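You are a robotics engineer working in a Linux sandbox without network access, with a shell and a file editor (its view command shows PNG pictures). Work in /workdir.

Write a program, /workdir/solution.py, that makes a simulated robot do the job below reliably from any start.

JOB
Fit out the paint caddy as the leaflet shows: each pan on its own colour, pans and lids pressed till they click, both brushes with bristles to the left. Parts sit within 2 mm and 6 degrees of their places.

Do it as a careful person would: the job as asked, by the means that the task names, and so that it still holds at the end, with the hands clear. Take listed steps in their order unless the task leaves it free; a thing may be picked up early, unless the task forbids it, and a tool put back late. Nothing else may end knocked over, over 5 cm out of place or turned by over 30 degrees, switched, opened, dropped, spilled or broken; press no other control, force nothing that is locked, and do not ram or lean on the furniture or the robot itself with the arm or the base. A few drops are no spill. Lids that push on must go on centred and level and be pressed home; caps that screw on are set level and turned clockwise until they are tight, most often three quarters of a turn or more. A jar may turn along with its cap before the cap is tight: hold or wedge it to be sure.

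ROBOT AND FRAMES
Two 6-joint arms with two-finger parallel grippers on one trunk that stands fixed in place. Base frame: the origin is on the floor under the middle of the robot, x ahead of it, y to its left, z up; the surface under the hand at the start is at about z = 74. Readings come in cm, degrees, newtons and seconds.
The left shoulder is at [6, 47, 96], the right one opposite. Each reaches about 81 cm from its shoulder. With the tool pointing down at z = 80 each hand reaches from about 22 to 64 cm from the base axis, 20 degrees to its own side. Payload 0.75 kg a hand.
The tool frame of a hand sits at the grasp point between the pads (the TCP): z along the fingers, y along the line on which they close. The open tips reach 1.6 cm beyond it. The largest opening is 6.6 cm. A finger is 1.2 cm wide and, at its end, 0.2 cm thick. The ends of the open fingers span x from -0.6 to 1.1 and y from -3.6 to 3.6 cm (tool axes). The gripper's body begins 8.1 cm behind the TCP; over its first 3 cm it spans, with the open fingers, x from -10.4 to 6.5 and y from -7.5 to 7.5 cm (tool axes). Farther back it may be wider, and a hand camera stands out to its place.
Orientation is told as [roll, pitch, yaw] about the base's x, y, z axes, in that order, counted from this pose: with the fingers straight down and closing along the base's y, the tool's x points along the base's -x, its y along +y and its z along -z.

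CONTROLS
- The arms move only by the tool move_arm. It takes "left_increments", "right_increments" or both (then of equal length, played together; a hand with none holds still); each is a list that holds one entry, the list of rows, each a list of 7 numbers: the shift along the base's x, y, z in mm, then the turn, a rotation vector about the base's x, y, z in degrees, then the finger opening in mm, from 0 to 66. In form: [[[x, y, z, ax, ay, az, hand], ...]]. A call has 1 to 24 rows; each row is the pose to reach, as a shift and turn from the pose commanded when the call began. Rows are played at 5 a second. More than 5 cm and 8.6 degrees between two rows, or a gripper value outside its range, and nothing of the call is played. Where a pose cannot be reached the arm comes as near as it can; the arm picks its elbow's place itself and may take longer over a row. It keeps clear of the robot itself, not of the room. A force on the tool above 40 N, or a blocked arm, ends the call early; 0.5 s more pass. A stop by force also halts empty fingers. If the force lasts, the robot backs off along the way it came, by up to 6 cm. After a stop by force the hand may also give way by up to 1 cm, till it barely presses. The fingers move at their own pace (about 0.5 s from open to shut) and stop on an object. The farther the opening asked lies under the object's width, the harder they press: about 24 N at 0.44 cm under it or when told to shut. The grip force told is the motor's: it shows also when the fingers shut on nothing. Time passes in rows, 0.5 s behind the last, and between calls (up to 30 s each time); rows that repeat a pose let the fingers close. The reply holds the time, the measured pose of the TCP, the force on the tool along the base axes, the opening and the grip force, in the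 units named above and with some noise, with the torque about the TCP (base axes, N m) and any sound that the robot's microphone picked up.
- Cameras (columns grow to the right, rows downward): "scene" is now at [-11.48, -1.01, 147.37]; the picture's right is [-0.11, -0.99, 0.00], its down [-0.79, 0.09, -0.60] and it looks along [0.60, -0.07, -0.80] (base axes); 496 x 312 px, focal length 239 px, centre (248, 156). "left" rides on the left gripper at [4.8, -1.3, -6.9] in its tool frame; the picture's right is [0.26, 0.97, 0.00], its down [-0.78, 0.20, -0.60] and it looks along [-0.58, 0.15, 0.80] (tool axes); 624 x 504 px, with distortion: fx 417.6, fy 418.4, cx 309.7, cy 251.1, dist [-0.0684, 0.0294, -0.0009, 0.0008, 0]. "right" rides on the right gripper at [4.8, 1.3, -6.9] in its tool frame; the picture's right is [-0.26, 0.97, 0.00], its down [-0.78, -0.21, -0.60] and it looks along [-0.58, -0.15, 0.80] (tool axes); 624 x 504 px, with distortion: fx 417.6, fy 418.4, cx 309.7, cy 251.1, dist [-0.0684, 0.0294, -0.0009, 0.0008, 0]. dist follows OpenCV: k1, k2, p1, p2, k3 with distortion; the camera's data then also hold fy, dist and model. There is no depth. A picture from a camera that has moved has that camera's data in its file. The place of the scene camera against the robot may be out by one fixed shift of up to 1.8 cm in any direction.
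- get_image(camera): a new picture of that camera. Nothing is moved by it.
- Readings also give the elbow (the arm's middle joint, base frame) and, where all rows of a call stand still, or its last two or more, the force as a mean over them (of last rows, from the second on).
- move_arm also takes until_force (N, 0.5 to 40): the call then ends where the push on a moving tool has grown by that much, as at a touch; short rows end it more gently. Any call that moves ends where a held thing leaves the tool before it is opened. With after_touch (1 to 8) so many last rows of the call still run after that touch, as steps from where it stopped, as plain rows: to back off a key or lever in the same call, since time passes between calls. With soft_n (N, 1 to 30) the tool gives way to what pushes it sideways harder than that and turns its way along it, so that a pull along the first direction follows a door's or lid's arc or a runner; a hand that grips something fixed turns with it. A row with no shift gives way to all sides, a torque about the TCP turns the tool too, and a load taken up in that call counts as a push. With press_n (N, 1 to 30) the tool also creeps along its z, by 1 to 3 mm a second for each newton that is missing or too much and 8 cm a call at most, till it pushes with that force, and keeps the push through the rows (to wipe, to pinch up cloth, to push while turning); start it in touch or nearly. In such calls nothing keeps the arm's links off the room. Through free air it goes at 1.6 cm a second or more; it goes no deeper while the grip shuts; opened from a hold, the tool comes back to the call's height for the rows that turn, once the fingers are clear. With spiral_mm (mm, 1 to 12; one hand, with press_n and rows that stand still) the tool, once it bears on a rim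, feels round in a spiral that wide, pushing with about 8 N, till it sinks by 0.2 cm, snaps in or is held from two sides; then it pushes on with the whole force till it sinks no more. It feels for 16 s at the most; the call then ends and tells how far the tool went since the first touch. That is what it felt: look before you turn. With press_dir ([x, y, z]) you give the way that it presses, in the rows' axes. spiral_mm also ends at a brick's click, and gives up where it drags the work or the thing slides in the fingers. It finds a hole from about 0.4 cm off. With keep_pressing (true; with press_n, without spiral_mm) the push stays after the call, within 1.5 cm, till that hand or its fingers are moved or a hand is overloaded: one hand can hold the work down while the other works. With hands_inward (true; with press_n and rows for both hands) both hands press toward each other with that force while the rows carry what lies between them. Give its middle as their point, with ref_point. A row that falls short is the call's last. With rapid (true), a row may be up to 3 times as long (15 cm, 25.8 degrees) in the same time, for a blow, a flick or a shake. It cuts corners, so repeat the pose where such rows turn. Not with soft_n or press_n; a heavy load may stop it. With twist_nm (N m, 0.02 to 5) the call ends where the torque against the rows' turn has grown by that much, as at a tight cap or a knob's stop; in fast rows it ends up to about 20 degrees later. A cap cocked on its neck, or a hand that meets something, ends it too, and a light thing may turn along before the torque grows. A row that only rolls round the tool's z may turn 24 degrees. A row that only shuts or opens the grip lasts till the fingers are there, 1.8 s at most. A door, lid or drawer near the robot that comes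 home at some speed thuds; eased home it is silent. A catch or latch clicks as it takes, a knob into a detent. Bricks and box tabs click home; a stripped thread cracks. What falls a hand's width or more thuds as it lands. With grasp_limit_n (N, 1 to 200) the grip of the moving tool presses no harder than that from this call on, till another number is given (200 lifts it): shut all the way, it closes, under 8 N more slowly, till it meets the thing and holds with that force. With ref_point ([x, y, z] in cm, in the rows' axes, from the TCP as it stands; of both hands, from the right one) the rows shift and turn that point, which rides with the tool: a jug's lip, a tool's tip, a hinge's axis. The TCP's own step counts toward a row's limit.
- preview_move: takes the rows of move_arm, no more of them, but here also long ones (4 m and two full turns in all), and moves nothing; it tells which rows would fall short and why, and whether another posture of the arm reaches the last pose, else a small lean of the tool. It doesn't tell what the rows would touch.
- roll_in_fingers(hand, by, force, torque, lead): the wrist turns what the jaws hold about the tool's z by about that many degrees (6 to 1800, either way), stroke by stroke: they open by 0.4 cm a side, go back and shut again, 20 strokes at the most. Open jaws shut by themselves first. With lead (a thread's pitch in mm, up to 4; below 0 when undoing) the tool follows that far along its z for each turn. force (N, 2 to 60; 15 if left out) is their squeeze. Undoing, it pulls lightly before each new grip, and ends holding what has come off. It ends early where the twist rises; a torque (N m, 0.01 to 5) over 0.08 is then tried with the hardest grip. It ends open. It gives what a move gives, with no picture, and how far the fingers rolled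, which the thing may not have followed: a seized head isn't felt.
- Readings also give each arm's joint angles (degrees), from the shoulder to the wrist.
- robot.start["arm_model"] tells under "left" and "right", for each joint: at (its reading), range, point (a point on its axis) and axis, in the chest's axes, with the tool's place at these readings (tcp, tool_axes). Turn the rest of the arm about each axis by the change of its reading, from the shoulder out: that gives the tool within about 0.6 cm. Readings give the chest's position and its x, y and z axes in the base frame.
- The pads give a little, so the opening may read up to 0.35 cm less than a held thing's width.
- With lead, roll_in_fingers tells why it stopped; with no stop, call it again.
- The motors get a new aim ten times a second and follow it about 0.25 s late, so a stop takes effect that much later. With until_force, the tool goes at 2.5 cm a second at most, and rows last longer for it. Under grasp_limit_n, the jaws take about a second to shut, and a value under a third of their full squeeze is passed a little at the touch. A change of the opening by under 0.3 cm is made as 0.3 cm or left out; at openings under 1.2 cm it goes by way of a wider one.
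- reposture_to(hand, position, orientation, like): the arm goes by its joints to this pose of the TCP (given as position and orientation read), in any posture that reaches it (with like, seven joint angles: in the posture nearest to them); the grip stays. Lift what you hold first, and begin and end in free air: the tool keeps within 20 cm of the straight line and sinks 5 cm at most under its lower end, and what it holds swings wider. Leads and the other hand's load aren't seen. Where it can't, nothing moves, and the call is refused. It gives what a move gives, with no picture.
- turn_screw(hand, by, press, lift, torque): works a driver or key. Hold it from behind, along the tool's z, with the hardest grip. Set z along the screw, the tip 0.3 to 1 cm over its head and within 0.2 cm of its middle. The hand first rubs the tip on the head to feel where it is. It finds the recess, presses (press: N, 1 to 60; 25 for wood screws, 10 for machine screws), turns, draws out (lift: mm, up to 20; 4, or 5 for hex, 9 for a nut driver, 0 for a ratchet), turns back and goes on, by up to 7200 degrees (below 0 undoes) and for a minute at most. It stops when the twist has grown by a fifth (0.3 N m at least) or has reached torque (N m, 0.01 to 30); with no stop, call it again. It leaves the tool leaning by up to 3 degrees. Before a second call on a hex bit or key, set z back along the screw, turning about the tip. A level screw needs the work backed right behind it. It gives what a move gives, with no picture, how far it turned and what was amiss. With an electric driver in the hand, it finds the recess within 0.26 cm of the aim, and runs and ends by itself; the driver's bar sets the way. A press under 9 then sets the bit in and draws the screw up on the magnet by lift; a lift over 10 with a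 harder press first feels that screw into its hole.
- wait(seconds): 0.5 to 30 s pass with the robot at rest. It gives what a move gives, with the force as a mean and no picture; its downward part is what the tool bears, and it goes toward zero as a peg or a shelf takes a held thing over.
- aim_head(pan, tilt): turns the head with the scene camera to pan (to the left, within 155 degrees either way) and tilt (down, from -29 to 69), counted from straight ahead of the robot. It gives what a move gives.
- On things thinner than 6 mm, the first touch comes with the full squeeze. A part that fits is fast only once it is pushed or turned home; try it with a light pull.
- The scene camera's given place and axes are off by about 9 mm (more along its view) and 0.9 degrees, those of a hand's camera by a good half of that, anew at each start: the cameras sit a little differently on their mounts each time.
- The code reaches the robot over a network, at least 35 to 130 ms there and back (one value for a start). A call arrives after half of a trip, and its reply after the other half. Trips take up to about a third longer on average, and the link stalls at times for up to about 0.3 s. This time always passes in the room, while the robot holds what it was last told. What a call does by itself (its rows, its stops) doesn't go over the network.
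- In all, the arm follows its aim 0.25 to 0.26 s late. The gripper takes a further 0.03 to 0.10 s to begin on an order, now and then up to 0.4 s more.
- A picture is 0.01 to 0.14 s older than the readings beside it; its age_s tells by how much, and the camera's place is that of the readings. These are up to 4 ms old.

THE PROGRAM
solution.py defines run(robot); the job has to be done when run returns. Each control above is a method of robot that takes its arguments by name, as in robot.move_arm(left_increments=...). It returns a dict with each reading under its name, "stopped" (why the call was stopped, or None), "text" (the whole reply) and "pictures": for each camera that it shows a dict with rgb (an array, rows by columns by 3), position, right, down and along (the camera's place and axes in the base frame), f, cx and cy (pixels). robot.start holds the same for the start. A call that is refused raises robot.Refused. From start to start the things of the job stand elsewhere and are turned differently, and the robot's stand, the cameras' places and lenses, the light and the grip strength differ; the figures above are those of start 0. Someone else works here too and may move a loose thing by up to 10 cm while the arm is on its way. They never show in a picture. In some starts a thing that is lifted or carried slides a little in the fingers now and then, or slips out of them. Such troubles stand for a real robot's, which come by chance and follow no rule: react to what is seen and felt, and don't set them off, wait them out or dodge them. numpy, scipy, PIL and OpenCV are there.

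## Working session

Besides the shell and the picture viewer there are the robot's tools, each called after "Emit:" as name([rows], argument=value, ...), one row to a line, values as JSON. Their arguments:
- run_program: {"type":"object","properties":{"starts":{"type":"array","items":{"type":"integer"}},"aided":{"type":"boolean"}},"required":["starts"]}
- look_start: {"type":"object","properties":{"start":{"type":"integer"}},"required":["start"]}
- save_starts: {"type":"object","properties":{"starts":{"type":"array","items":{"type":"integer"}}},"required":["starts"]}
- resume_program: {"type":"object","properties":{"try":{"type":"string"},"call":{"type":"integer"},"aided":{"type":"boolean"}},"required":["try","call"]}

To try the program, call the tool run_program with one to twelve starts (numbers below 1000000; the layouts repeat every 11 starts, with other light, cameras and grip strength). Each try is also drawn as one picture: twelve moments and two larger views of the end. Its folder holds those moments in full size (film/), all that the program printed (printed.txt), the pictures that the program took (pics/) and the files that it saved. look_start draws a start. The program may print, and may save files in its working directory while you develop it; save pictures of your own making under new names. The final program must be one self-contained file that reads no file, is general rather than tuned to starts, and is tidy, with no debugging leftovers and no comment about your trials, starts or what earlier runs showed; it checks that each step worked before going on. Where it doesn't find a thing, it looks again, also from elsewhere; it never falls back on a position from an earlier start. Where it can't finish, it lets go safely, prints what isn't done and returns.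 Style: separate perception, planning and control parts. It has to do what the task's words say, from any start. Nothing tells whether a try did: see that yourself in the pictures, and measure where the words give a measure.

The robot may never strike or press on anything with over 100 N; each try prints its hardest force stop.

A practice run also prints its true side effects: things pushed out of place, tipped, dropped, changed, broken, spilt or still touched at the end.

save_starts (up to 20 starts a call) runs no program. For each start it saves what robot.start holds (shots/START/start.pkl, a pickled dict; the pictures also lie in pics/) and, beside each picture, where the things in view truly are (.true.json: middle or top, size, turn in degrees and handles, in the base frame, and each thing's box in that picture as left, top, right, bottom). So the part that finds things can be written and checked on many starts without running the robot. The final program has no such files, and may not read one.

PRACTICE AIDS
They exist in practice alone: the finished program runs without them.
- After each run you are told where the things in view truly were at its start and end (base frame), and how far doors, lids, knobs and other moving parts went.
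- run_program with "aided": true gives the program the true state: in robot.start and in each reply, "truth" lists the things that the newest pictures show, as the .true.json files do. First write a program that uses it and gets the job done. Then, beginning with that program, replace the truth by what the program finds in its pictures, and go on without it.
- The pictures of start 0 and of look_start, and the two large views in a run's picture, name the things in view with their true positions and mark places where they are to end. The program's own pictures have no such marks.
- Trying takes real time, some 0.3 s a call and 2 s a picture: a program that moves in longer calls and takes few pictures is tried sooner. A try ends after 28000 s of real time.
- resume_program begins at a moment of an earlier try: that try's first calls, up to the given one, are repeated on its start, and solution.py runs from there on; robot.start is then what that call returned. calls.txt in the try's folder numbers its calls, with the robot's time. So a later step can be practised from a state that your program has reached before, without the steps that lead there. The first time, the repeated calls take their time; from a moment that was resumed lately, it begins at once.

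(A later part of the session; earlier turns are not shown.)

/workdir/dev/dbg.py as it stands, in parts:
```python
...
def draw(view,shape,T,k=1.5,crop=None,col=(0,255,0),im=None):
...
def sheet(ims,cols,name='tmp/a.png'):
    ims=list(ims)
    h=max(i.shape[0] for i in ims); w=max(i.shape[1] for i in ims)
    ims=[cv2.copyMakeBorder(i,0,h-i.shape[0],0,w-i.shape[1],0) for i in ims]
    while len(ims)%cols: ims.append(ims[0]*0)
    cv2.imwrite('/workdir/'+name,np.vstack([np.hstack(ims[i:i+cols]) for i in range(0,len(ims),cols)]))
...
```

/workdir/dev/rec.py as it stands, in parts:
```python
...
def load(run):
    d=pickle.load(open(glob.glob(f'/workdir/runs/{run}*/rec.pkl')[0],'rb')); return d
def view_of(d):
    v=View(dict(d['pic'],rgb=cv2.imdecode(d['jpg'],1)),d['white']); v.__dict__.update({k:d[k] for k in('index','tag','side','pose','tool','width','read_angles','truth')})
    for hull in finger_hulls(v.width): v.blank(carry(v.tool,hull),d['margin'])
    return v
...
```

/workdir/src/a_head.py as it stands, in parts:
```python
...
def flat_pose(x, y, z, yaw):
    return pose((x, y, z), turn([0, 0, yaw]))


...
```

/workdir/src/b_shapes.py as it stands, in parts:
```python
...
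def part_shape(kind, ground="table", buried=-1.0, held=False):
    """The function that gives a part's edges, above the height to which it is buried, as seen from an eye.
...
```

```bash
cd /workdir && cat src/i_hand.py
```

```text
# ======================================================================================
# Control: what a hand does with the things
# ======================================================================================

PINCH_WIDTH = 3.72
PINCH_OPENING = 5.6
PRYING = 0.038                          # how far each degree that the caddy lags the hand's turn opens the fingers
INSET = 0.25                            # how far inside its recess a part's low side comes down
TILT = np.array([5.0, 3.5])
LIGHT_PUSH = 2.0
GENTLE_PUSHES = (5.0, 9.0, 13.0)
FIRM_PUSHES = (9.0, 12.0, 15.0)
TAMPING_PUSHES = (11.0, 15.0, 19.0)
CORNERS = [(1, 1), (-1, -1), (1, -1), (-1, 1)]
SIDEWAYS = [(1, 0), (-1, 0), (0, 1), (0, -1)]


class Hand:
    """One arm at work. While it holds a part, kind tells which, and held is its pose in the tool's frame."""

    def __init__(self, arm, world):
        self.arm, self.world = arm, world
        self.kind = self.held = self.width = None

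    def travel(self, goal, opening=None):
        points = hand_points(self.arm.opening if opening is None else opening)
        if self.kind:
            points = np.r_[points, carry(self.held, hull_of(self.kind))]
        self.arm.move(*route(self.arm, self.world, goal, points), opening=opening)

    def take(self, grip, kind):
        """Goes down from the hover pose and grips the part."""
        arm = self.arm
        arm.move(grip.backed(4), grip.backed(body_of(kind)[1, 2] + 0.3), stride=2.5, opening=grip.opening)
        arm.move(grip.tool, stride=0.8)
        arm.settle(grip.tool, 0.15)
        offset = (inverse(arm.pose) @ grip.tool)[:3, 3] * (1, 0, 1)
        arm.set_opening(max(grip.width - 1.0, 0))
        if not -0.35 < arm.width - grip.width < 0.35 + grip.skew / 30:
            self.let_go(grip.opening)
            raise Trouble(f"the fingers did not close on the {kind}")
        self.kind, self.held, self.width = kind, shifted(grip.held, offset), arm.width

    def let_go(self, opening):
        """Opens the fingers, draws them straight back and opens them wide."""
        self.kind = None
        self.arm.set_opening(opening)
        tool = self.arm.pose
        self.arm.move(tool @ pose((0, 0, -2.0)), tool @ pose((0, 0, -4.5)), stride=2.5)
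        self.arm.move(tool @ pose((0, 0, -HOVER)), stride=2.5, opening=WIDE_OPEN)

    def holds(self):
        return self.kind is not None and abs(self.arm.width - self.width) < 0.4

    def set_down(self, tool, opening):
        """Sets the part on the table, or a brush back on its rack, with the tool at about this pose. Gives the part."""
        if self.kind != "brush":
            upright = on_table(tool @ self.held) @ inverse(self.held)
            tool = upright if self.arm.reaches(shifted(upright, 4 * UP)) and self.arm.reaches(upright) else tool
            tool = shifted(tool, (TABLE_Z - 0.1 - carry(tool @ self.held, hull_of(self.kind))[:, 2].min()) * UP)
        self.travel(shifted(tool, UP))
        self.arm.move(tool, stride=0.4)
        lying = self.arm.pose @ self.held
        part = Part(self.kind, lying if self.kind == "brush" else on_table(lying), distance=SIGHT_RANGE)
        self.let_go(opening)
        return part

    def sight(self):
        """Looks again for the caddy, which may have moved far."""
        view, filled = self.arm.look(), self.world.filled
        fit = sight_caddy(view, self.world.caddy, filled) or sight_caddy(view, search_caddy(view)[0], filled)
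        if fit is None:
            raise Trouble("the caddy does not show")
        self.world.caddy = levelled(fit.pose)

    def drag(self, pinch):
        """Pinches the caddy between two slots and draws it as far toward home as the arm can."""
        arm, world = self.arm, self.world
        grip = world.caddy @ pinch
        arm.move(shifted(grip, 1.2 * UP), stride=2.5, opening=PINCH_OPENING)
        arm.settle(shifted(grip, 1.2 * UP), 0.25)
        arm.move(shifted(grip, -0.2 * UP), stride=0.5)
        arm.set_opening(PINCH_WIDTH - 1.0)
        square, width = inverse(world.caddy) @ arm.pose, arm.width
        pinch, tips = square, carry(square, TIP)
        try:
            if abs(width - PINCH_WIDTH) > 0.4:
                raise Trouble("the fingers did not close on the caddy")
            for _ in range(4):
                way = [world.caddy] + caddy_way(world.caddy)
                path = drag_path(arm, world, pinch, way)
                if len(path) < 3 or is_home(world.caddy, 0.6) or not width - 0.2 < arm.width < PINCH_OPENING - 0.5:
                    break
                loads = drag_loads(way, len(path))
                arm.follow(path + path[-1:], None, np.r_[loads, loads[-1:]], inverse(pinch)[:3, 3])
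                lag = np.sign(loads[:, 5].sum()) * max(arm.width - width, 0) / PRYING
                pinch = pose(tips, turn([0, 0, lag])) @ pose(-tips) @ square
                world.caddy = levelled(arm.pose @ inverse(pinch))
            arm.follow([arm.angles] * 2)
        finally:
            self.let_go(PINCH_OPENING)

    def watch(self, entered=None):
        """Takes a picture and brings the poses of the caddy and of the held part up to date, with a part in the place entered."""
        view, filled = self.arm.look(), self.world.filled
        if self.kind and self.kind != "brush":
            self.part_fit = fit = fit_held(view, self.kind, self.held, entered.buried if entered else -1.0)
            if fit.share > 0.45:
                self.held = fit.pose
            elif not entered:
                raise Trouble(f"the {self.kind} does not show in the fingers")
        if self.kind:
            view.blank(carry(view.tool @ self.held, hull_of(self.kind)))
        elif entered:
            filled = filled + [entered]
        self.caddy_fit = fit = track_caddy(view, self.world.caddy, filled)
        if fit.count >= 40:
            if fit.share < 0.45:
                raise Trouble("the caddy is not where it was")
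            self.world.caddy = fit.pose
        return view

    def mouth(self, place):
        """The held part's pose just as it enters its place."""
        return self.world.caddy @ place.pose @ pose(place.depth * UP)

    def tilted(self, place, corner, inset, height):
        """The tool's pose with the part tipped toward a corner, that corner lying inset and at a height over the mouth.

        A lid goes over what the other parts go into, so that its low side is set outward instead.
        """
        low = np.r_[corner * body_of(self.kind)[1, :2], 0]
        tilt = turn([-TILT[1] * corner[1], TILT[0] * corner[0], 0])
        shift = corner * (inset if self.kind == "lid" else -inset)
        return self.mouth(place) @ pose(low + np.r_[shift, height], tilt) @ pose(-low) @ inverse(self.held)

    def corners(self, place):
        """The ways to tip the held part that the arm has reach for."""
        ways = np.array([(0, 0)] if self.kind == "brush" else SIDEWAYS if self.kind in ROUND else CORNERS, float)
        reach = [stretch(self.arm, self.tilted(place, way, 0, 1.3)) for way in ways]
        return [way for way, far in zip(ways, reach) if far <= max(58.0, min(reach))]

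    def sunk(self, place):
        """How deep the held part lies in its place."""
        return -(inverse(self.mouth(place)) @ self.arm.pose @ self.held)[2, 3]

    def slide_in(self, place, corner):
        """Sets the tipped part's low corner into the recess and slides it against the wall, so that the rest drops in."""
        arm, point = self.arm, self.held[:3, 3]
        arm.move(self.tilted(place, corner, INSET, 0.5), stride=0.5)
        for _ in range(3):
            goal = self.tilted(place, corner, INSET, 0.35)
            if np.linalg.norm((carry(goal, point) - carry(arm.pose, point))[:2]) > 0.08:
                arm.glide([goal] * 2, point)
        steps = [(INSET, 0.1, 0), (INSET, -0.15, 0.5), (INSET, -0.15, 1)]
        steps += [(inset, -0.2, 1) for inset in np.linspace(INSET, -0.25, 7)[1:]]
        steps += [(-0.25, -0.3, 1), (-0.1, -0.4, 1.5), (0, -0.4, 2), (0, -0.4, 1)]
        arm.glide([self.tilted(place, corner, inset, height) for inset, height, _ in steps], point,
                  [LIGHT_PUSH * share for _, _, share in steps])

    def press(self, place, push):
        """Sets the part level in its place, pushes it down and eases off. Tells whether it clicked."""
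        arm = self.arm
        goal = arm.chain.solve(self.world.caddy @ place.pose @ inverse(self.held), arm.angles)
        pushes = np.r_[LIGHT_PUSH, np.arange(LIGHT_PUSH, push, 3.0), [push] * 3, push / 2, 1, 1]
        path = [arm.angles + (goal - arm.angles) * min(1.0, (row + 1) / 3) for row in range(len(pushes))]
        arm.follow(path, None, downward(pushes), self.held[:3, 3])
        return self.clicked()

    def clicked(self):
        return "snap" in self.arm.sounds or "click" in self.arm.sounds

    def true_up(self, place):
        """Shifts the brush along its clips till it lies at its place."""
        goal, point = self.world.caddy @ place.pose @ inverse(self.held), self.held[:3, 3]
        for _ in range(5):
            if abs((inverse(self.mouth(place)) @ self.arm.pose @ self.held)[0, 3]) > 0.04:
                self.arm.glide([shifted(goal, 0.1 * UP)] * 2, point)

    def enter(self, place, corner):
        """Tries to bring the part, which hovers over its place, into it. Tells whether that worked."""
        self.watch()
        self.arm.sounds = ""
        self.slide_in(place, corner)
        for push in FIRM_PUSHES if place.clicks else GENTLE_PUSHES:
            if self.press(place, push):
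                return True
            self.watch(place)
            if self.sunk(place) < 0.22:
                return False
            if not place.clicks and self.sunk(place) > place.depth - 0.2:
                return True
        return place.clicks and self.sunk(place) > 0.3

    def put_in(self, place):
        """Puts the held part into its place and, if it is one that clicks, presses it as hard as the grip allows."""
        corners = self.corners(place)
        for attempt in range(6):
            corner = corners[attempt % len(corners)]
            if attempt:
                self.arm.move(shifted(self.arm.pose, (self.sunk(place) + 1.3) * UP), self.tilted(place, corner, INSET, 1.3), stride=0.6)
            else:
                self.travel(self.tilted(place, corner, INSET, 1.3))
            if self.enter(place, corner):
                return self.true_up(place) if self.kind == "brush" else None
        raise Trouble(f"the {self.kind} does not go into its place")

    def tamp(self, place):
        """Presses with the shut fingertips on the middle of a part that lies in its place. Tells whether it clicked."""
        arm = self.arm
        top = carry(self.world.caddy @ place.pose, body_of(place.kind)[1] * UP)
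        tool = leaning(flat_pose(*top, yaw_of(self.world.caddy @ place.pose)), (0, 0, 0), 0)
        arm.move(shifted(tool, 4 * UP), opening=0.0)
        arm.move(shifted(tool, 0.8 * UP), stride=1.0)
        arm.settle(shifted(tool, 0.8 * UP), 0.15)
        arm.sounds = ""
        for push in TAMPING_PUSHES:
            if not self.clicked():
                pushes = np.r_[0, LIGHT_PUSH, np.arange(LIGHT_PUSH, push, 3.0), [push] * 3, push / 2, 1]
                arm.follow([arm.chain.solve(tool, arm.angles)] * len(pushes), None, downward(pushes), TIP)
        self.let_go(0.0)
        return self.clicked()

    def find_in(self, place):
        """The pose, from this place on, of the part that a picture shows in or on it, or None."""
        self.place_fit = fit = fit_placed(self.watch(place), self.world.caddy, place)
        return fit.pose if fit.share > 0.5 else None


def sits(place, seen):
    """Whether a part seen at this pose, from its place on, is in that place."""
    if seen is None:
        return False
    return abs(seen[0, 3]) < 0.09 if place.kind == "brush" else np.linalg.norm(seen[:2, 3]) < 0.2 and abs(seen[2, 3]) < 0.3


def on_table(part):
    return flat_pose(*part[:2, 3], TABLE_Z, yaw_of(part))
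```

```bash
cd /workdir && cat src/j_job.py; cat dev/harness.py dev/rec.py dev/dbg.py dev/ed.py
```

```text
# ======================================================================================
# The job
# ======================================================================================

SIDES = {"left": ((20, 0), (77, 63)), "right": ((20, -61), (77, 2))}
HEAD_AIMS = ((0, 55), (-10, 48), (10, 48), (0, 42))


class Job:
    def __init__(self, robot):
        self.robot, self.world = robot, World()
        self.rng = np.random.default_rng(0)
        self.hands = {side: Hand(Arm(robot, side), self.world) for side in SIDES}
        self.sample_views = {}
        self.busy = None

    def use(self, side):
        """Gives one hand to work with, once the other is out of its way."""
        if self.busy not in (None, side):
            self.park(self.busy)
        self.busy = side
        return self.hands[side]

    def park(self, side):
        hand = self.hands[side]
        hand.travel(parking_pose(hand.arm), WIDE_OPEN)

    def overview(self):
        """Finds the caddy and the leaflet with the head's camera."""
        for hand in self.hands.values():
            hand.arm.move(parking_pose(hand.arm))
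        for pan, tilt in HEAD_AIMS:
            self.robot.aim_head(pan=pan, tilt=tilt)
            picture = self.robot.get_image(camera="scene")["pictures"]["scene"]
            view = View(picture, table_colour(picture["rgb"]))
            self.world.caddy, self.world.leaflet = search_caddy(view)[0], find_leaflet(view)
            if self.world.leaflet is not None:
                break

    def caddy_sights(self, hand):
        """Shows the caddy to a hand's camera from several postures."""
        sights, guess = [], None
        for count in (7, 4, 4):
            for tool in calibration_poses(hand.arm, self.world, count, self.rng):
                hand.travel(tool)
                view = hand.arm.look()
                fit = (guess is not None and sight_caddy(view, guess)) or sight_caddy(view, search_caddy(view)[0])
                if fit:
                    sights.append((hand.arm, view, fit))
                    guess, _ = calibrate([hand.arm], sights, fit.pose if guess is None else guess)
            if len(sights) >= 6:
                break
        if len(sights) < 3:
            raise Trouble("the caddy does not show")
        return sights, guess

    def calibrate_arms(self):
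        """Works out where the hands truly are from how they see the caddy."""
        world, sights = self.world, []
        rough = world.caddy
        for side in SIDES:
            hand = self.use(side)
            own, guess = self.caddy_sights(hand)
            sights += own
            world.caddy, _ = calibrate([hand.arm for hand in self.hands.values()], sights, guess)
            hand.arm.finger_margin = 6
            self.sample_views[side] = hand.arm.look()
        if world.leaflet is not None:
            world.leaflet = shifted(world.leaflet, world.caddy[:3, 3] - rough[:3, 3])

    def survey(self, side, points):
        hand = self.use(side)
        for tool in survey_poses(hand.arm, self.world, self.sample_views[side], points, self.rng):
            hand.travel(tool, WIDE_OPEN)
            self.world.note(find_parts(hand.arm.look(), self.world.caddy))

    def inspect(self, point, distance=30.0):
        """Looks at a point of the table and round it. Gives the parts that show."""
        hand = self.use(self.busy if abs(point[1]) < 8 else "left" if point[1] > 0 else "right")
        tool = inspection_pose(hand.arm, self.world, point, distance, self.rng)
        if tool is None:
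            return []
        hand.travel(tool, WIDE_OPEN)
        found = find_parts(hand.arm.look(), self.world.caddy, point, 20)
        self.world.note(found)
        return found

    def surplus(self, kind):
        """How many more loose parts of a kind are known than there are open places for."""
        return (sum(part.kind == kind for part in self.world.parts)
                - sum(place.kind == kind for place in PLACES if place not in self.world.filled))

    def recheck_surplus(self):
        for part in sorted(self.world.parts, key=lambda part: part.share):
            if part in self.world.parts and self.surplus(part.kind) > 0:
                self.world.forget(part)
                self.inspect(part.place, 24)

    def take_stock(self, kinds):
        """Looks over the table till all parts of these kinds are known."""
        for attempt in range(4):
            self.recheck_surplus()
            lacking = {place.side for place in PLACES if place.kind in kinds and self.surplus(place.kind) < 0}
            for side in sorted(SIDES if lacking and attempt > 1 else lacking, key=lambda side: side != self.busy):
                self.survey(side, table_points(*SIDES[side]))

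    def close_look(self, hand, part):
        """The part as the hovering hand sees it now, or None if it is not there."""
        world, view = self.world, hand.arm.look()
        found = find_parts(view, world.caddy, part.place, 12)
        world.forget(part)
        world.note(found)
        if not any(other.overlaps(part) for other in found):
            found = self.inspect(part.place, 22)
        return next((other for other in found if other.kind == part.kind and other in world.parts
                     and np.linalg.norm(other.place - part.place) < 1.5), None)

    def pick(self, side, part, final):
        """Takes the part, unless a close look tells that it is elsewhere or cannot be taken so. Gives the grip and the part."""
        hand = self.use(side)
        hand.travel(best_grip([hand.arm], part, self.world, final).backed(HOVER), WIDE_OPEN)
        part = self.close_look(hand, part)
        grip = part and best_grip([hand.arm], part, self.world, final)
        if not grip:
            raise Trouble("a part is not where it was")
        if np.linalg.norm(gap(hand.arm.pose, grip.backed(HOVER)) / (1, 1, 1, 10, 10, 10)) > 2.5:
            self.use(side).travel(grip.backed(HOVER))
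        hand.take(grip, part.kind)
        self.world.forget(part)
        return grip, part

    def move_aside(self, part, way):
        """Moves a part to where it is off the caddy's way and easy to take."""
        final = next(place.side for place in PLACES if place.kind == part.kind)
        for side in sorted(SIDES, key=lambda side: side != final):
            grip = best_grip([self.hands[side].arm], part, self.world, False)
            if grip and free_spot(grip, part, self.hands[final].arm, self.world, way) is not None:
                grip, part = self.pick(side, part, False)
                spot = free_spot(grip, part, self.hands[final].arm, self.world, way)
                self.world.note([self.hands[side].set_down(grip.tool if spot is None else spot, grip.opening)])
                return
        raise Trouble(f"the {part.kind} is out of reach")

    def step_caddy(self):
        """Clears a part off the caddy's way, or draws the caddy along it."""
        world = self.world
        blocking = parts_in_way(world)
        if blocking:
            part = min(blocking, key=lambda part: np.linalg.norm(part.place - self.hands[self.busy].arm.chain.shoulder))
            return self.move_aside(part, caddy_way(world.caddy))
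        drag = best_drag([hand.arm for hand in self.hands.values()], world)
        if drag is None:
            raise Trouble("the caddy is out of reach")
        arm, pinch = drag
        hand = self.use(arm.side)
        hand.travel(world.caddy @ pinch @ pose((0, 0, -HOVER)), WIDE_OPEN)
        hand.sight()
        try:
            hand.drag(pinch)
        finally:
            hand.sight()

    def bring_caddy_home(self):
        for _ in range(30):
            if is_home(self.world.caddy):
                return
            try:
                self.step_caddy()
            except Trouble as trouble:
                print("Trying again:", trouble)
                self.take_stock([place.kind for place in PLACES])

    def fetch(self, place):
        """Takes a part for this place with the grip that puts it in."""
        arm = self.hands[place.side].arm
        for _ in range(8):
            if not any(part.kind == place.kind for part in self.world.parts):
                self.take_stock([place.kind])
            parts = [part for part in self.world.parts if part.kind == place.kind]
            if not parts:
                break
            part = min(parts, key=lambda part: np.linalg.norm(part.place - arm.chain.shoulder))
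            try:
                if best_grip([arm], part, self.world, True):
                    return self.pick(place.side, part, True)[0]
                self.move_aside(part, [self.world.caddy])
            except Trouble as trouble:
                print("Trying again:", trouble)
        raise Trouble(f"no {place.kind} could be taken")

    def unload(self, hand, grip):
        """Sets a part that is still in the hand back where it was taken."""
        if hand.holds():
            self.world.note([hand.set_down(grip.tool, grip.opening)])
        else:
            hand.let_go(WIDE_OPEN)

    def seat(self, hand, place, grip):
        """Puts the held part in and lets go. Gives how a picture then shows it, and whether it clicked."""
        try:
            hand.put_in(place)
        except Trouble:
            self.unload(hand, grip)
            raise
        hand.let_go(hand.width + 1.0)
        return hand.find_in(place), hand.clicked()

    def fill(self, place):
        """Puts a part into its place and makes sure that it sits there."""
        grip = self.fetch(place)
        hand = self.hands[place.side]
        for _ in range(4):
            seen, clicked = self.seat(hand, place, grip)
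            if place.clicks and not clicked and sits(place, seen):
                clicked = hand.tamp(place)
            if clicked if place.clicks else sits(place, seen):
                return self.world.filled.append(place)
            if seen is None:
                break
            hand.take(replace(grip, tool=self.world.caddy @ place.pose @ seen @ inverse(grip.held), margin=1.0), place.kind)
        raise Trouble(f"the {place.kind} does not sit in its place")

    def complete(self, place):
        for _ in range(3):
            try:
                return self.fill(place)
            except Trouble as trouble:
                print("Trying again:", trouble)

    def prepare(self):
        self.overview()
        self.calibrate_arms()
        self.take_stock([place.kind for place in PLACES])
        self.bring_caddy_home()

    def work(self):
        self.prepare()
        for place in PLACES:
            self.complete(place)

    def leave(self):
        """Takes the hands clear and tells what is left to do."""
        if self.busy:
            self.park(self.busy)
        left = [place.kind for place in PLACES if place not in self.world.filled]
        print("Not done: " + ", ".join(left) if left else "The caddy is fitted out.")


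def run(robot):
    job = Job(robot)
    try:
        job.work()
    except Trouble as trouble:
        print("Cannot go on:", trouble)
    job.leave()
"""dev only: run a Job with tracing and checkpoints"""
from rec import *
import traceback
def truths(kind):
    return [t for t in (Rec.now.last.get('truth') or []) if kind_of(t)==kind]
def log(*a): 
    with open('trace.txt','a') as f: print(f'[{Rec.now.n}]',*a,file=f)
def checkpoint(job,name):
    r=job.robot; job.robot=None
    for h in job.hands.values(): h.arm.robot=None; h.arm._reply=h.arm.reply; h.arm.reply={k:v for k,v in h.arm.reply.items() if k!='pictures'}
    try: pickle.dump((r.n,job),open(f'ck_{name}.pkl','wb'))
    finally:
        job.robot=r
        for h in job.hands.values(): h.arm.robot=r; h.arm.reply=h.arm.__dict__.pop('_reply')
    log('CHECKPOINT',name,r.n)
def restore(robot,run,name):
    n,job=pickle.load(open(f'/workdir/runs/{run}/ck_{name}.pkl','rb')); r=Rec(robot,n); job.robot=r
    for h in job.hands.values(): h.arm.robot=r; h.arm.__dict__.pop('_reply',None)
    r.job=job; job.world.filled=[next(p for p in PLACES if p.kind==q.kind and np.allclose(p.pose[:2,3],q.pose[:2,3],atol=.5)) for q in job.world.filled]
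    return r,job
def trace(cls,name,show=lambda s,a,r:''):
    f=getattr(cls,name)
    def g(s,*a,**k):
        old=Rec.now.tag; Rec.now.tag=name if name not in('watch',) else old
        try: r=f(s,*a,**k)
        except Trouble as e: log(name,'TROUBLE',e); raise
        finally: Rec.now.tag=old
        log(name,show(s,a,r)); return r
    setattr(cls,name,g)
P=lambda p: p and f'{p.kind}({p.place[0]:.1f},{p.place[1]:.1f}) s{p.share:.2f} d{p.distance:.0f}'
CD=lambda c: f'({c[0,3]:.2f},{c[1,3]:.2f},{c[2,3]:.2f},{yaw_of(c):.1f})'
def tc(): return [(t['centre'][:2],t['yaw']) for t in truths('caddy')]
trace(Job,'survey',lambda s,a,r:f'{a[0]} {len(s.world.parts)} parts; off {[(k,s.surplus(k)) for k in {p.kind for p in PLACES} if s.surplus(k)]}')
trace(Job,'inspect',lambda s,a,r:f'{np.round(a[0][:2])} -> {[P(p) for p in r if np.linalg.norm(p.place-a[0])<4]}')
trace(Job,'close_look',lambda s,a,r:f'{P(a[1])} -> {P(r)}')
trace(Hand,'take',lambda s,a,r:f'{a[1]} w{s.width} lean {tilt_of(a[0].tool@np.diag([1,-1,-1,1])):.0f} skew {a[0].skew} off {s.held[:3,3]-a[0].held[:3,3]}')
trace(Hand,'set_down',lambda s,a,r:P(r))
trace(Hand,'sight',lambda s,a,r:f'{CD(s.world.caddy)} truth {tc()}')
trace(Hand,'drag',lambda s,a,r:f'{s.arm.side} got {CD(s.world.caddy)}')
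def _watch(s,a,r):
    o=f'caddy {CD(s.world.caddy)} s{s.caddy_fit.share:.2f} n{s.caddy_fit.count}'
    if s.kind and s.kind!='brush' and hasattr(s,'part_fit'): o+=f' held {s.held[:3,3]} {turn_of(s.held[:3,:3]@TOOL_DOWN).round(1)} s{s.part_fit.share:.2f}'
    if s.kind and getattr(s,'place',None): o+=f' rel {gap(np.eye(4),inverse(s.mouth(s.place))@s.arm.pose@s.held)}'
    if s.kind: o+=f' T{[(t["foot_top_z"][0],t["tilt"]) for t in truths(s.kind) if np.linalg.norm(t["centre"]-s.arm.pose[:3,3])<4]}'
    return o
trace(Hand,'watch',_watch)
_play=Arm.play
def play(s,c):
    try: _play(s,c)
    finally:
        e=[x for x in extra(s.reply) if 'picture' not in x]
        if e or s.reply['stopped']: log('   TEXT',s.reply['stopped'],e)
Arm.play=play
trace(Hand,'press',lambda s,a,r:f'{a[1]} {r} F{s.arm.reply[s.arm.side+"_wrist_force"]} rel {gap(np.eye(4),inverse(s.world.caddy@a[0].pose)@s.arm.pose@s.held)}')
trace(Hand,'enter',lambda s,a,r:f'{s.kind} {a[1]} {r} sunk {s.sunk(a[0]):.2f}')

_put_in=Hand.put_in
def put_in(s,place):
    s.place=place; job=Rec.now.job; checkpoint(job,f'held{PLACES.index(place)}'); return _put_in(s,place)
Hand.put_in=put_in
def rel_truth(place):
    c=truths('caddy')
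    if not c: return None
    C=flat_pose(*c[0]['centre'][:2],CADDY_Z,c[0]['yaw']+90*0)
    return [(t['centre'],t['foot_top_z'],t['tilt'],t['yaw']) for t in truths(place.kind) if np.linalg.norm((np.array(t['centre'])-carry(Rec.now.job.world.caddy,place.pose[:3,3]))[:2])<2.5]
trace(Hand,'find_in',lambda s,a,r:f'{a[0].kind} sits={sits(a[0],r)} {gap(np.eye(4),s.place_fit.pose)} s{s.place_fit.share:.2f} T{rel_truth(a[0])} {tc()}')
trace(Hand,'tamp',lambda s,a,r:f'{a[0].kind} {r}')
trace(Hand,'true_up',lambda s,a,r:f'rel {gap(np.eye(4),inverse(s.world.caddy@a[0].pose)@s.arm.pose@s.held)}')
trace(Job,'fill',lambda s,a,r:f'{a[0].kind} DONE')
_complete=Job.complete
def complete(s,place):
    try: return _complete(s,place)
    finally: checkpoint(s,f'done{PLACES.index(place)}')
Job.complete=complete
_home=Job.bring_caddy_home
def home(s):
    checkpoint(s,'stock'); _home(s); checkpoint(s,'home')
Job.bring_caddy_home=home
def drive(robot,action,restored=None):
    if restored: robot,job=restore(robot,*restored)
    else: robot=Rec(robot); job=robot.job=Job(robot)
    try:
        try: action(job)
        except Trouble as e: print('Cannot go on:',e)
        job.leave()
    except Exception: log(traceback.format_exc()); print('CRASH',traceback.format_exc())
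    finally: robot.save()
"""dev only: logging robot wrapper, view store, checkpoints"""
import sys,time,pickle,json,glob,os; sys.path.insert(0,'/workdir/dev')
import core
from core import *
cv2.setNumThreads(1)
np.set_printoptions(precision=2,suppress=True,linewidth=220)
def extra(o): return [x for x in o['text'].split('\n') if x and not x.startswith(('t:','left_','right_','chest','head','left joints','right joints'))]
class Rec:
    now=None
    def __init__(s,robot,first=0): s.r=robot; s.start=robot.start; s.Refused=robot.Refused; s.log=[]; s.views=[]; s.n=first; s.tag=''; s.known={}; s.last=robot.start; Rec.now=s; s.note(robot.start)
    def note(s,o):
        if 'truth' in o: s.truth=o['truth']
        for t in o.get('truth',[]): s.known[(t['name'],round(t['centre'][0]),round(t['centre'][1]))]=t
    def __getattr__(s,n):
        if n.startswith('__') or n=='truth': raise AttributeError(n)
        def f(**kw):
            t=time.time(); o=getattr(s.r,n)(**kw); s.n+=1; s.note(o); s.last=o
            s.log.append((s.n,n,kw,{k:v for k,v in o.items() if k!='pictures'},time.time()-t)); 
            if n=='get_image': s.pic=o['pictures'][kw['camera']]
            return o
        return f
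    def save(s,**more): pickle.dump(dict(log=s.log,views=s.views,known=list(s.known.values()),start={k:v for k,v in s.start.items() if k!='pictures'},**more),open('rec.pkl','wb'))
_look=Arm.look
def look(self):
    v=_look(self); r=Rec.now
    if r:
        v.index=r.n
        r.views.append(dict(index=r.n,tag=r.tag,side=self.side,pose=v.pose,tool=v.tool,width=self.width,white=self.white,read_angles=v.read_angles,margin=self.finger_margin,truth=r.last.get('truth'),
            pic={k:x for k,x in r.pic.items() if k!='rgb'},jpg=cv2.imencode('.png',r.pic['rgb'])[1]))
    return v
Arm.look=look
def load(run):
    d=pickle.load(open(glob.glob(f'/workdir/runs/{run}*/rec.pkl')[0],'rb')); return d
def view_of(d):
    v=View(dict(d['pic'],rgb=cv2.imdecode(d['jpg'],1)),d['white']); v.__dict__.update({k:d[k] for k in('index','tag','side','pose','tool','width','read_angles','truth')})
    for hull in finger_hulls(v.width): v.blank(carry(v.tool,hull),d['margin'])
    return v
def kind_of(t):
    n=t['name']
    return 'lid' if 'lid' in n else 'cup' if 'cup' in n else 'dish' if 'dish' in n else 'brush' if 'brush' in n else n.split()[0] if 'pan' in n else 'caddy' if 'caddy' in n else None
from core import *
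import pickle
np.set_printoptions(precision=2,suppress=True,linewidth=220)
def draw(view,shape,T,k=1.5,crop=None,col=(0,255,0),im=None):
    if im is None:
        im=np.clip(view.rgb,0,255).astype(np.uint8).copy(); im[view.clear==0]=im[view.clear==0]//2+np.uint8([0,0,50])
        im=cv2.resize(im,None,fx=k,fy=k,interpolation=cv2.INTER_CUBIC)[:,:,::-1].copy()
    if shape is not None:
        e=shape(carry(inverse(T),view.eye)).moved(T)
        if len(e.points):
            px,n=edge_lines(view,e); off,ok=find_edges(view,e,px,n,2); sh=view.shows(px)
            for p,o,f,s in zip(px,off,ok,sh):
                if np.abs(p).max()<5000: cv2.circle(im,tuple((((p+.5)*k-.5)*16).round().astype(int)),16,(255,255,0) if not s else col if f and abs(o)<1.2 else (0,0,255),-1,cv2.LINE_AA,4)
    return im
def sheet(ims,cols,name='tmp/a.png'):
    ims=list(ims)
    h=max(i.shape[0] for i in ims); w=max(i.shape[1] for i in ims)
    ims=[cv2.copyMakeBorder(i,0,h-i.shape[0],0,w-i.shape[1],0) for i in ims]
    while len(ims)%cols: ims.append(ims[0]*0)
    cv2.imwrite('/workdir/'+name,np.vstack([np.hstack(ims[i:i+cols]) for i in range(0,len(ims),cols)]))
def toolpose(o,side): return pose(o[side+'_position'],Rotation.from_euler('xyz',o[side+'_orientation'],degrees=True).as_matrix()@TOOL_DOWN)
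def sub(path,old,new,count=1):
    path='/workdir/'+path; s=open(path).read(); assert old in s,(path,old); open(path,'w').write(s.replace(old,new,count))
def between(path,start,end,new):
    path='/workdir/'+path; s=open(path).read(); a=s.index(start); b=len(s) if end is None else s.index(end,a); open(path,'w').write(s[:a]+new+s[b:])
```

```bash
cd /workdir && ls runs | tail -12; grep -v "stops so far" runs/024_start38/trace.txt | tail -32 | cut -c1-260; cat runs/024_start38/printed.txt | tail
```

```text
023_start1
024_start33
024_start34
024_start35
024_start36
024_start37
024_start38
024_start39
024_start40
024_start41
024_start42
024_start43
[459] watch caddy (33.86,2.11,75.86,-89.5) s0.76 n319 held [0.32 0.03 2.05] [-0.2  0.2  0. ] s0.94 rel [ 0.47  0.13  1.4   0.12  5.04 -0.1 ] T[]
[462]    TEXT None ['heard: snap']
[462] press 9.0 True F[0.4, 1.4, 9.2] rel [-0.03  0.03 -0.03  0.24  0.13  0.3 ]
[462] enter lid [1. 0.] True sunk 0.83
[466] watch caddy (33.93,2.11,75.87,-89.9) s0.61 n568
[466] find_in lid sits=True [-0.    0.   -0.01 -0.01 -0.   -0.  ] s0.91 T[] [([34.1, 2.0], -89.0)]
[466] fill lid DONE
[466] CHECKPOINT done17 466
[468] close_look brush(66.1,-35.0) s0.85 d23 -> brush(66.0,-34.9) s0.85 d18
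[474] take brush w1.01 lean 17 skew 0.0 off [ 0.01  0.   -0.05]
[474] CHECKPOINT held18 474
[476] watch caddy (33.87,2.15,75.84,-89.8) s0.90 n155 rel [-0.    0.15  1.49 -0.13 -0.38  0.09] T[(78.4, 90)]
[482] press 5.0 False F[-6.2, -14.9, 5.4] rel [-0.14  0.03 -0.05  0.22  0.5  -0.1 ]
[483] watch caddy (33.84,2.14,75.84,-89.9) s0.91 n87 rel [-0.14  0.   -0.84  0.31  0.57 -0.04] T[(76.1, 90)]
[483] enter brush [0. 0.] True sunk 0.84
[487] true_up rel [0.03 0.01 0.13 0.08 0.29 0.12]
[491] watch caddy (33.88,2.12,75.82,-89.8) s0.92 n318
[491] find_in brush sits=True [-0.03  0.09  0.    0.    0.   -0.27] s0.76 T[([29.3, 7.6, 76.9], [76.1, 77.7], 90, -180.0)] [([34.1, 2.0], -89.0)]
[491] fill brush DONE
[491] CHECKPOINT done18 491
[493] close_look brush(70.4,-34.5) s0.90 d19 -> brush(70.5,-34.6) s0.85 d18
[499] take brush w1.04 lean 27 skew 0.0 off [ 0.01  0.   -0.07]
[499] CHECKPOINT held19 499
[501] watch caddy (33.92,2.17,75.81,-89.9) s0.97 n74 rel [-0.48  0.35  0.99  0.38  0.92  0.21] T[(78.2, 90)]
[507] press 5.0 False F[-6.0, -13.9, 3.6] rel [-0.2   0.11 -0.32  0.2   0.47 -0.6 ]
[508] watch caddy (33.92,2.17,75.81,-89.9) s0.97 n34 rel [-0.2   0.11 -1.12  0.2   0.47 -0.6 ] T[(76.1, 90), (76.1, 90)]
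[508] enter brush [0. 0.] True sunk 1.12
[510] true_up rel [-0.02  0.06 -0.05 -0.02  0.07 -0.03]
[514] watch caddy (33.92,2.15,75.77,-89.9) s0.88 n241
[514] find_in brush sits=True [ 0.06  0.05 -0.   -0.    0.    0.26] s0.80 T[([26.3, 7.7, 76.9], [76.1, 77.7], 90, 2.0)] [([34.1, 2.0], -89.0)]
[514] fill brush DONE
[514] CHECKPOINT done19 514
The caddy is fitted out.
```

```bash
cd /workdir && cat runs/024_start36/printed.txt | tail -40 | cut -c1-200; grep -n "lid" runs/024_start36/trace.txt | cut -c1-240 | head -60
```

```text
Trying again: the fingers did not close on the lid
Trying again: a part is not where it was
Trying again: a part is not where it was
Trying again: a part is not where it was
Trying again: no lid could be taken
Trying again: a part is not where it was
Trying again: no lid could be taken
Trying again: a part is not where it was
Trying again: a part is not where it was
Trying again: no lid could be taken
Trying again: the brush does not sit in its place
Trying again: no brush could be taken
Trying again: no brush could be taken
Not done: lid, brush
5:[74] close_look lid(26.7,-12.1) s0.92 d50 -> lid(26.7,-11.9) s0.73 d18
6:[82] take TROUBLE the fingers did not close on the lid
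8:[86] close_look lid(26.7,-11.9) s0.73 d18 -> None
9:[88] close_look lid(54.2,-10.5) s0.90 d51 -> lid(54.1,-10.4) s0.90 d18
10:[91] take lid w4.59 lean 15 skew 0 off [0.03 0.   0.04]
11:[96] set_down lid(54.1,-27.0) s1.00 d60
214:[442] close_look lid(20.6,-18.1) s0.73 d21 -> None
215:[444] close_look lid(53.9,-27.0) s1.00 d20 -> lid(53.9,-27.0) s0.80 d18
216:[447] take lid w4.51 lean 0 skew 0 off [0.03 0.   0.03]
221:[454] enter lid [1. 0.] True sunk 0.83
223:[458] find_in lid sits=True [-0.05  0.03  0.03 -0.15 -0.35  0.  ] s0.93 T[] [([33.4, 3.0], -87.0)]
224:[458] fill lid DONE
226:[472] survey right 3 parts; off [('gold', 1), ('lid', -1)]
228:[488] survey right 2 parts; off [('lid', -1)]
229:[504] survey right 2 parts; off [('lid', -1)]
232:[529] close_look lid(20.4,-18.5) s0.75 d54 -> None
233:[543] survey right 2 parts; off [('lid', -1)]
234:[559] survey right 2 parts; off [('lid', -1)]
235:[575] survey right 2 parts; off [('lid', -1)]
236:[593] survey left 2 parts; off [('lid', -1)]
237:[607] survey left 2 parts; off [('lid', -1)]
238:[620] survey right 2 parts; off [('lid', -1)]
239:[620] fill TROUBLE no lid could be taken
240:[637] survey right 2 parts; off [('lid', -1)]
243:[658] close_look lid(20.6,-17.9) s0.71 d47 -> None
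244:[674] survey right 2 parts; off [('lid', -1)]
245:[690] survey right 2 parts; off [('lid', -1)]
246:[706] survey right 4 parts; off [('white', 1), ('lid', -1), ('brown', 1)]
247:[721] survey left 4 parts; off [('white', 1), ('lid', -1), ('brown', 1)]
250:[742] survey right 2 parts; off [('lid', -1)]
251:[759] survey left 2 parts; off [('lid', -1)]
252:[759] fill TROUBLE no lid could be taken
253:[774] survey right 2 parts; off [('lid', -1)]
256:[794] close_look lid(20.7,-17.8) s0.71 d58 -> None
260:[817] close_look lid(20.4,-18.0) s0.74 d43 -> None
261:[831] survey right 2 parts; off [('lid', -1)]
262:[847] survey right 2 parts; off [('lid', -1)]
263:[863] survey right 2 parts; off [('lid', -1)]
264:[880] survey left 2 parts; off [('lid', -1)]
265:[894] survey left 2 parts; off [('lid', -1)]
266:[914] survey right 2 parts; off [('lid', -1)]
267:[914] fill TROUBLE no lid could be taken
330:[1051] survey right 0 parts; off [('lid', -1), ('brush', -1)]
331:[1067] survey right 0 parts; off [('lid', -1), ('brush', -1)]
332:[1083] survey right 0 parts; off [('lid', -1), ('brush', -1)]
```

```bash
cd /workdir && cat > tmp/u1.py <<'E'
import sys; sys.path.insert(0,'dev')
from rec import *; from dbg import *
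d=load('024_start36')
V={v['index']:v for v in d['views']}
ims=[]
for i in (74,84,86,442,529,658):
    if i not in V: print('no',i,[k for k in V if abs(k-i)<5]); continue
    v=view_of(V[i]); im=draw(v,part_shape('lid'),flat_pose(20.6,-18.1,74,0),k=0.8); ims.append(im)
    print(i,v.tool[:3,3])
d=load('024_start38')
V={v['index']:v for v in d['views']}
for i in (493,501,514):
    v=view_of(V[i]); ims.append(draw(v,part_shape('brush'),flat_pose(70.5,-34.6,76,0),k=0.8) if i==493 else draw(v,None,None,k=0.8)); print([ (t['name'],t['centre'],t['yaw']) for t in v.truth if 'brush' in t['name']])
sheet(ims,3)
E
python tmp/u1.py
```

```text
74 [ 27.02 -12.08  83.88]
84 [ 27.07 -11.85  83.89]
86 [ 23.73 -13.62  86.76]
442 [ 23.29 -21.65  86.83]
529 [ 23.83 -22.92  89.18]
658 [ 24.07 -22.99  89.84]
[('pocket brush', [29.3, 7.6, 76.9], -180.0), ('pocket brush', [70.8, -34.2, 76.0], 6.0)]
[('pocket brush', [29.3, 7.6, 76.9], -180.0), ('pocket brush', [26.1, 7.2, 78.9], -1.0)]
[('pocket brush', [29.3, 7.6, 76.9], -180.0), ('pocket brush', [26.3, 7.7, 76.9], 2.0)]
```

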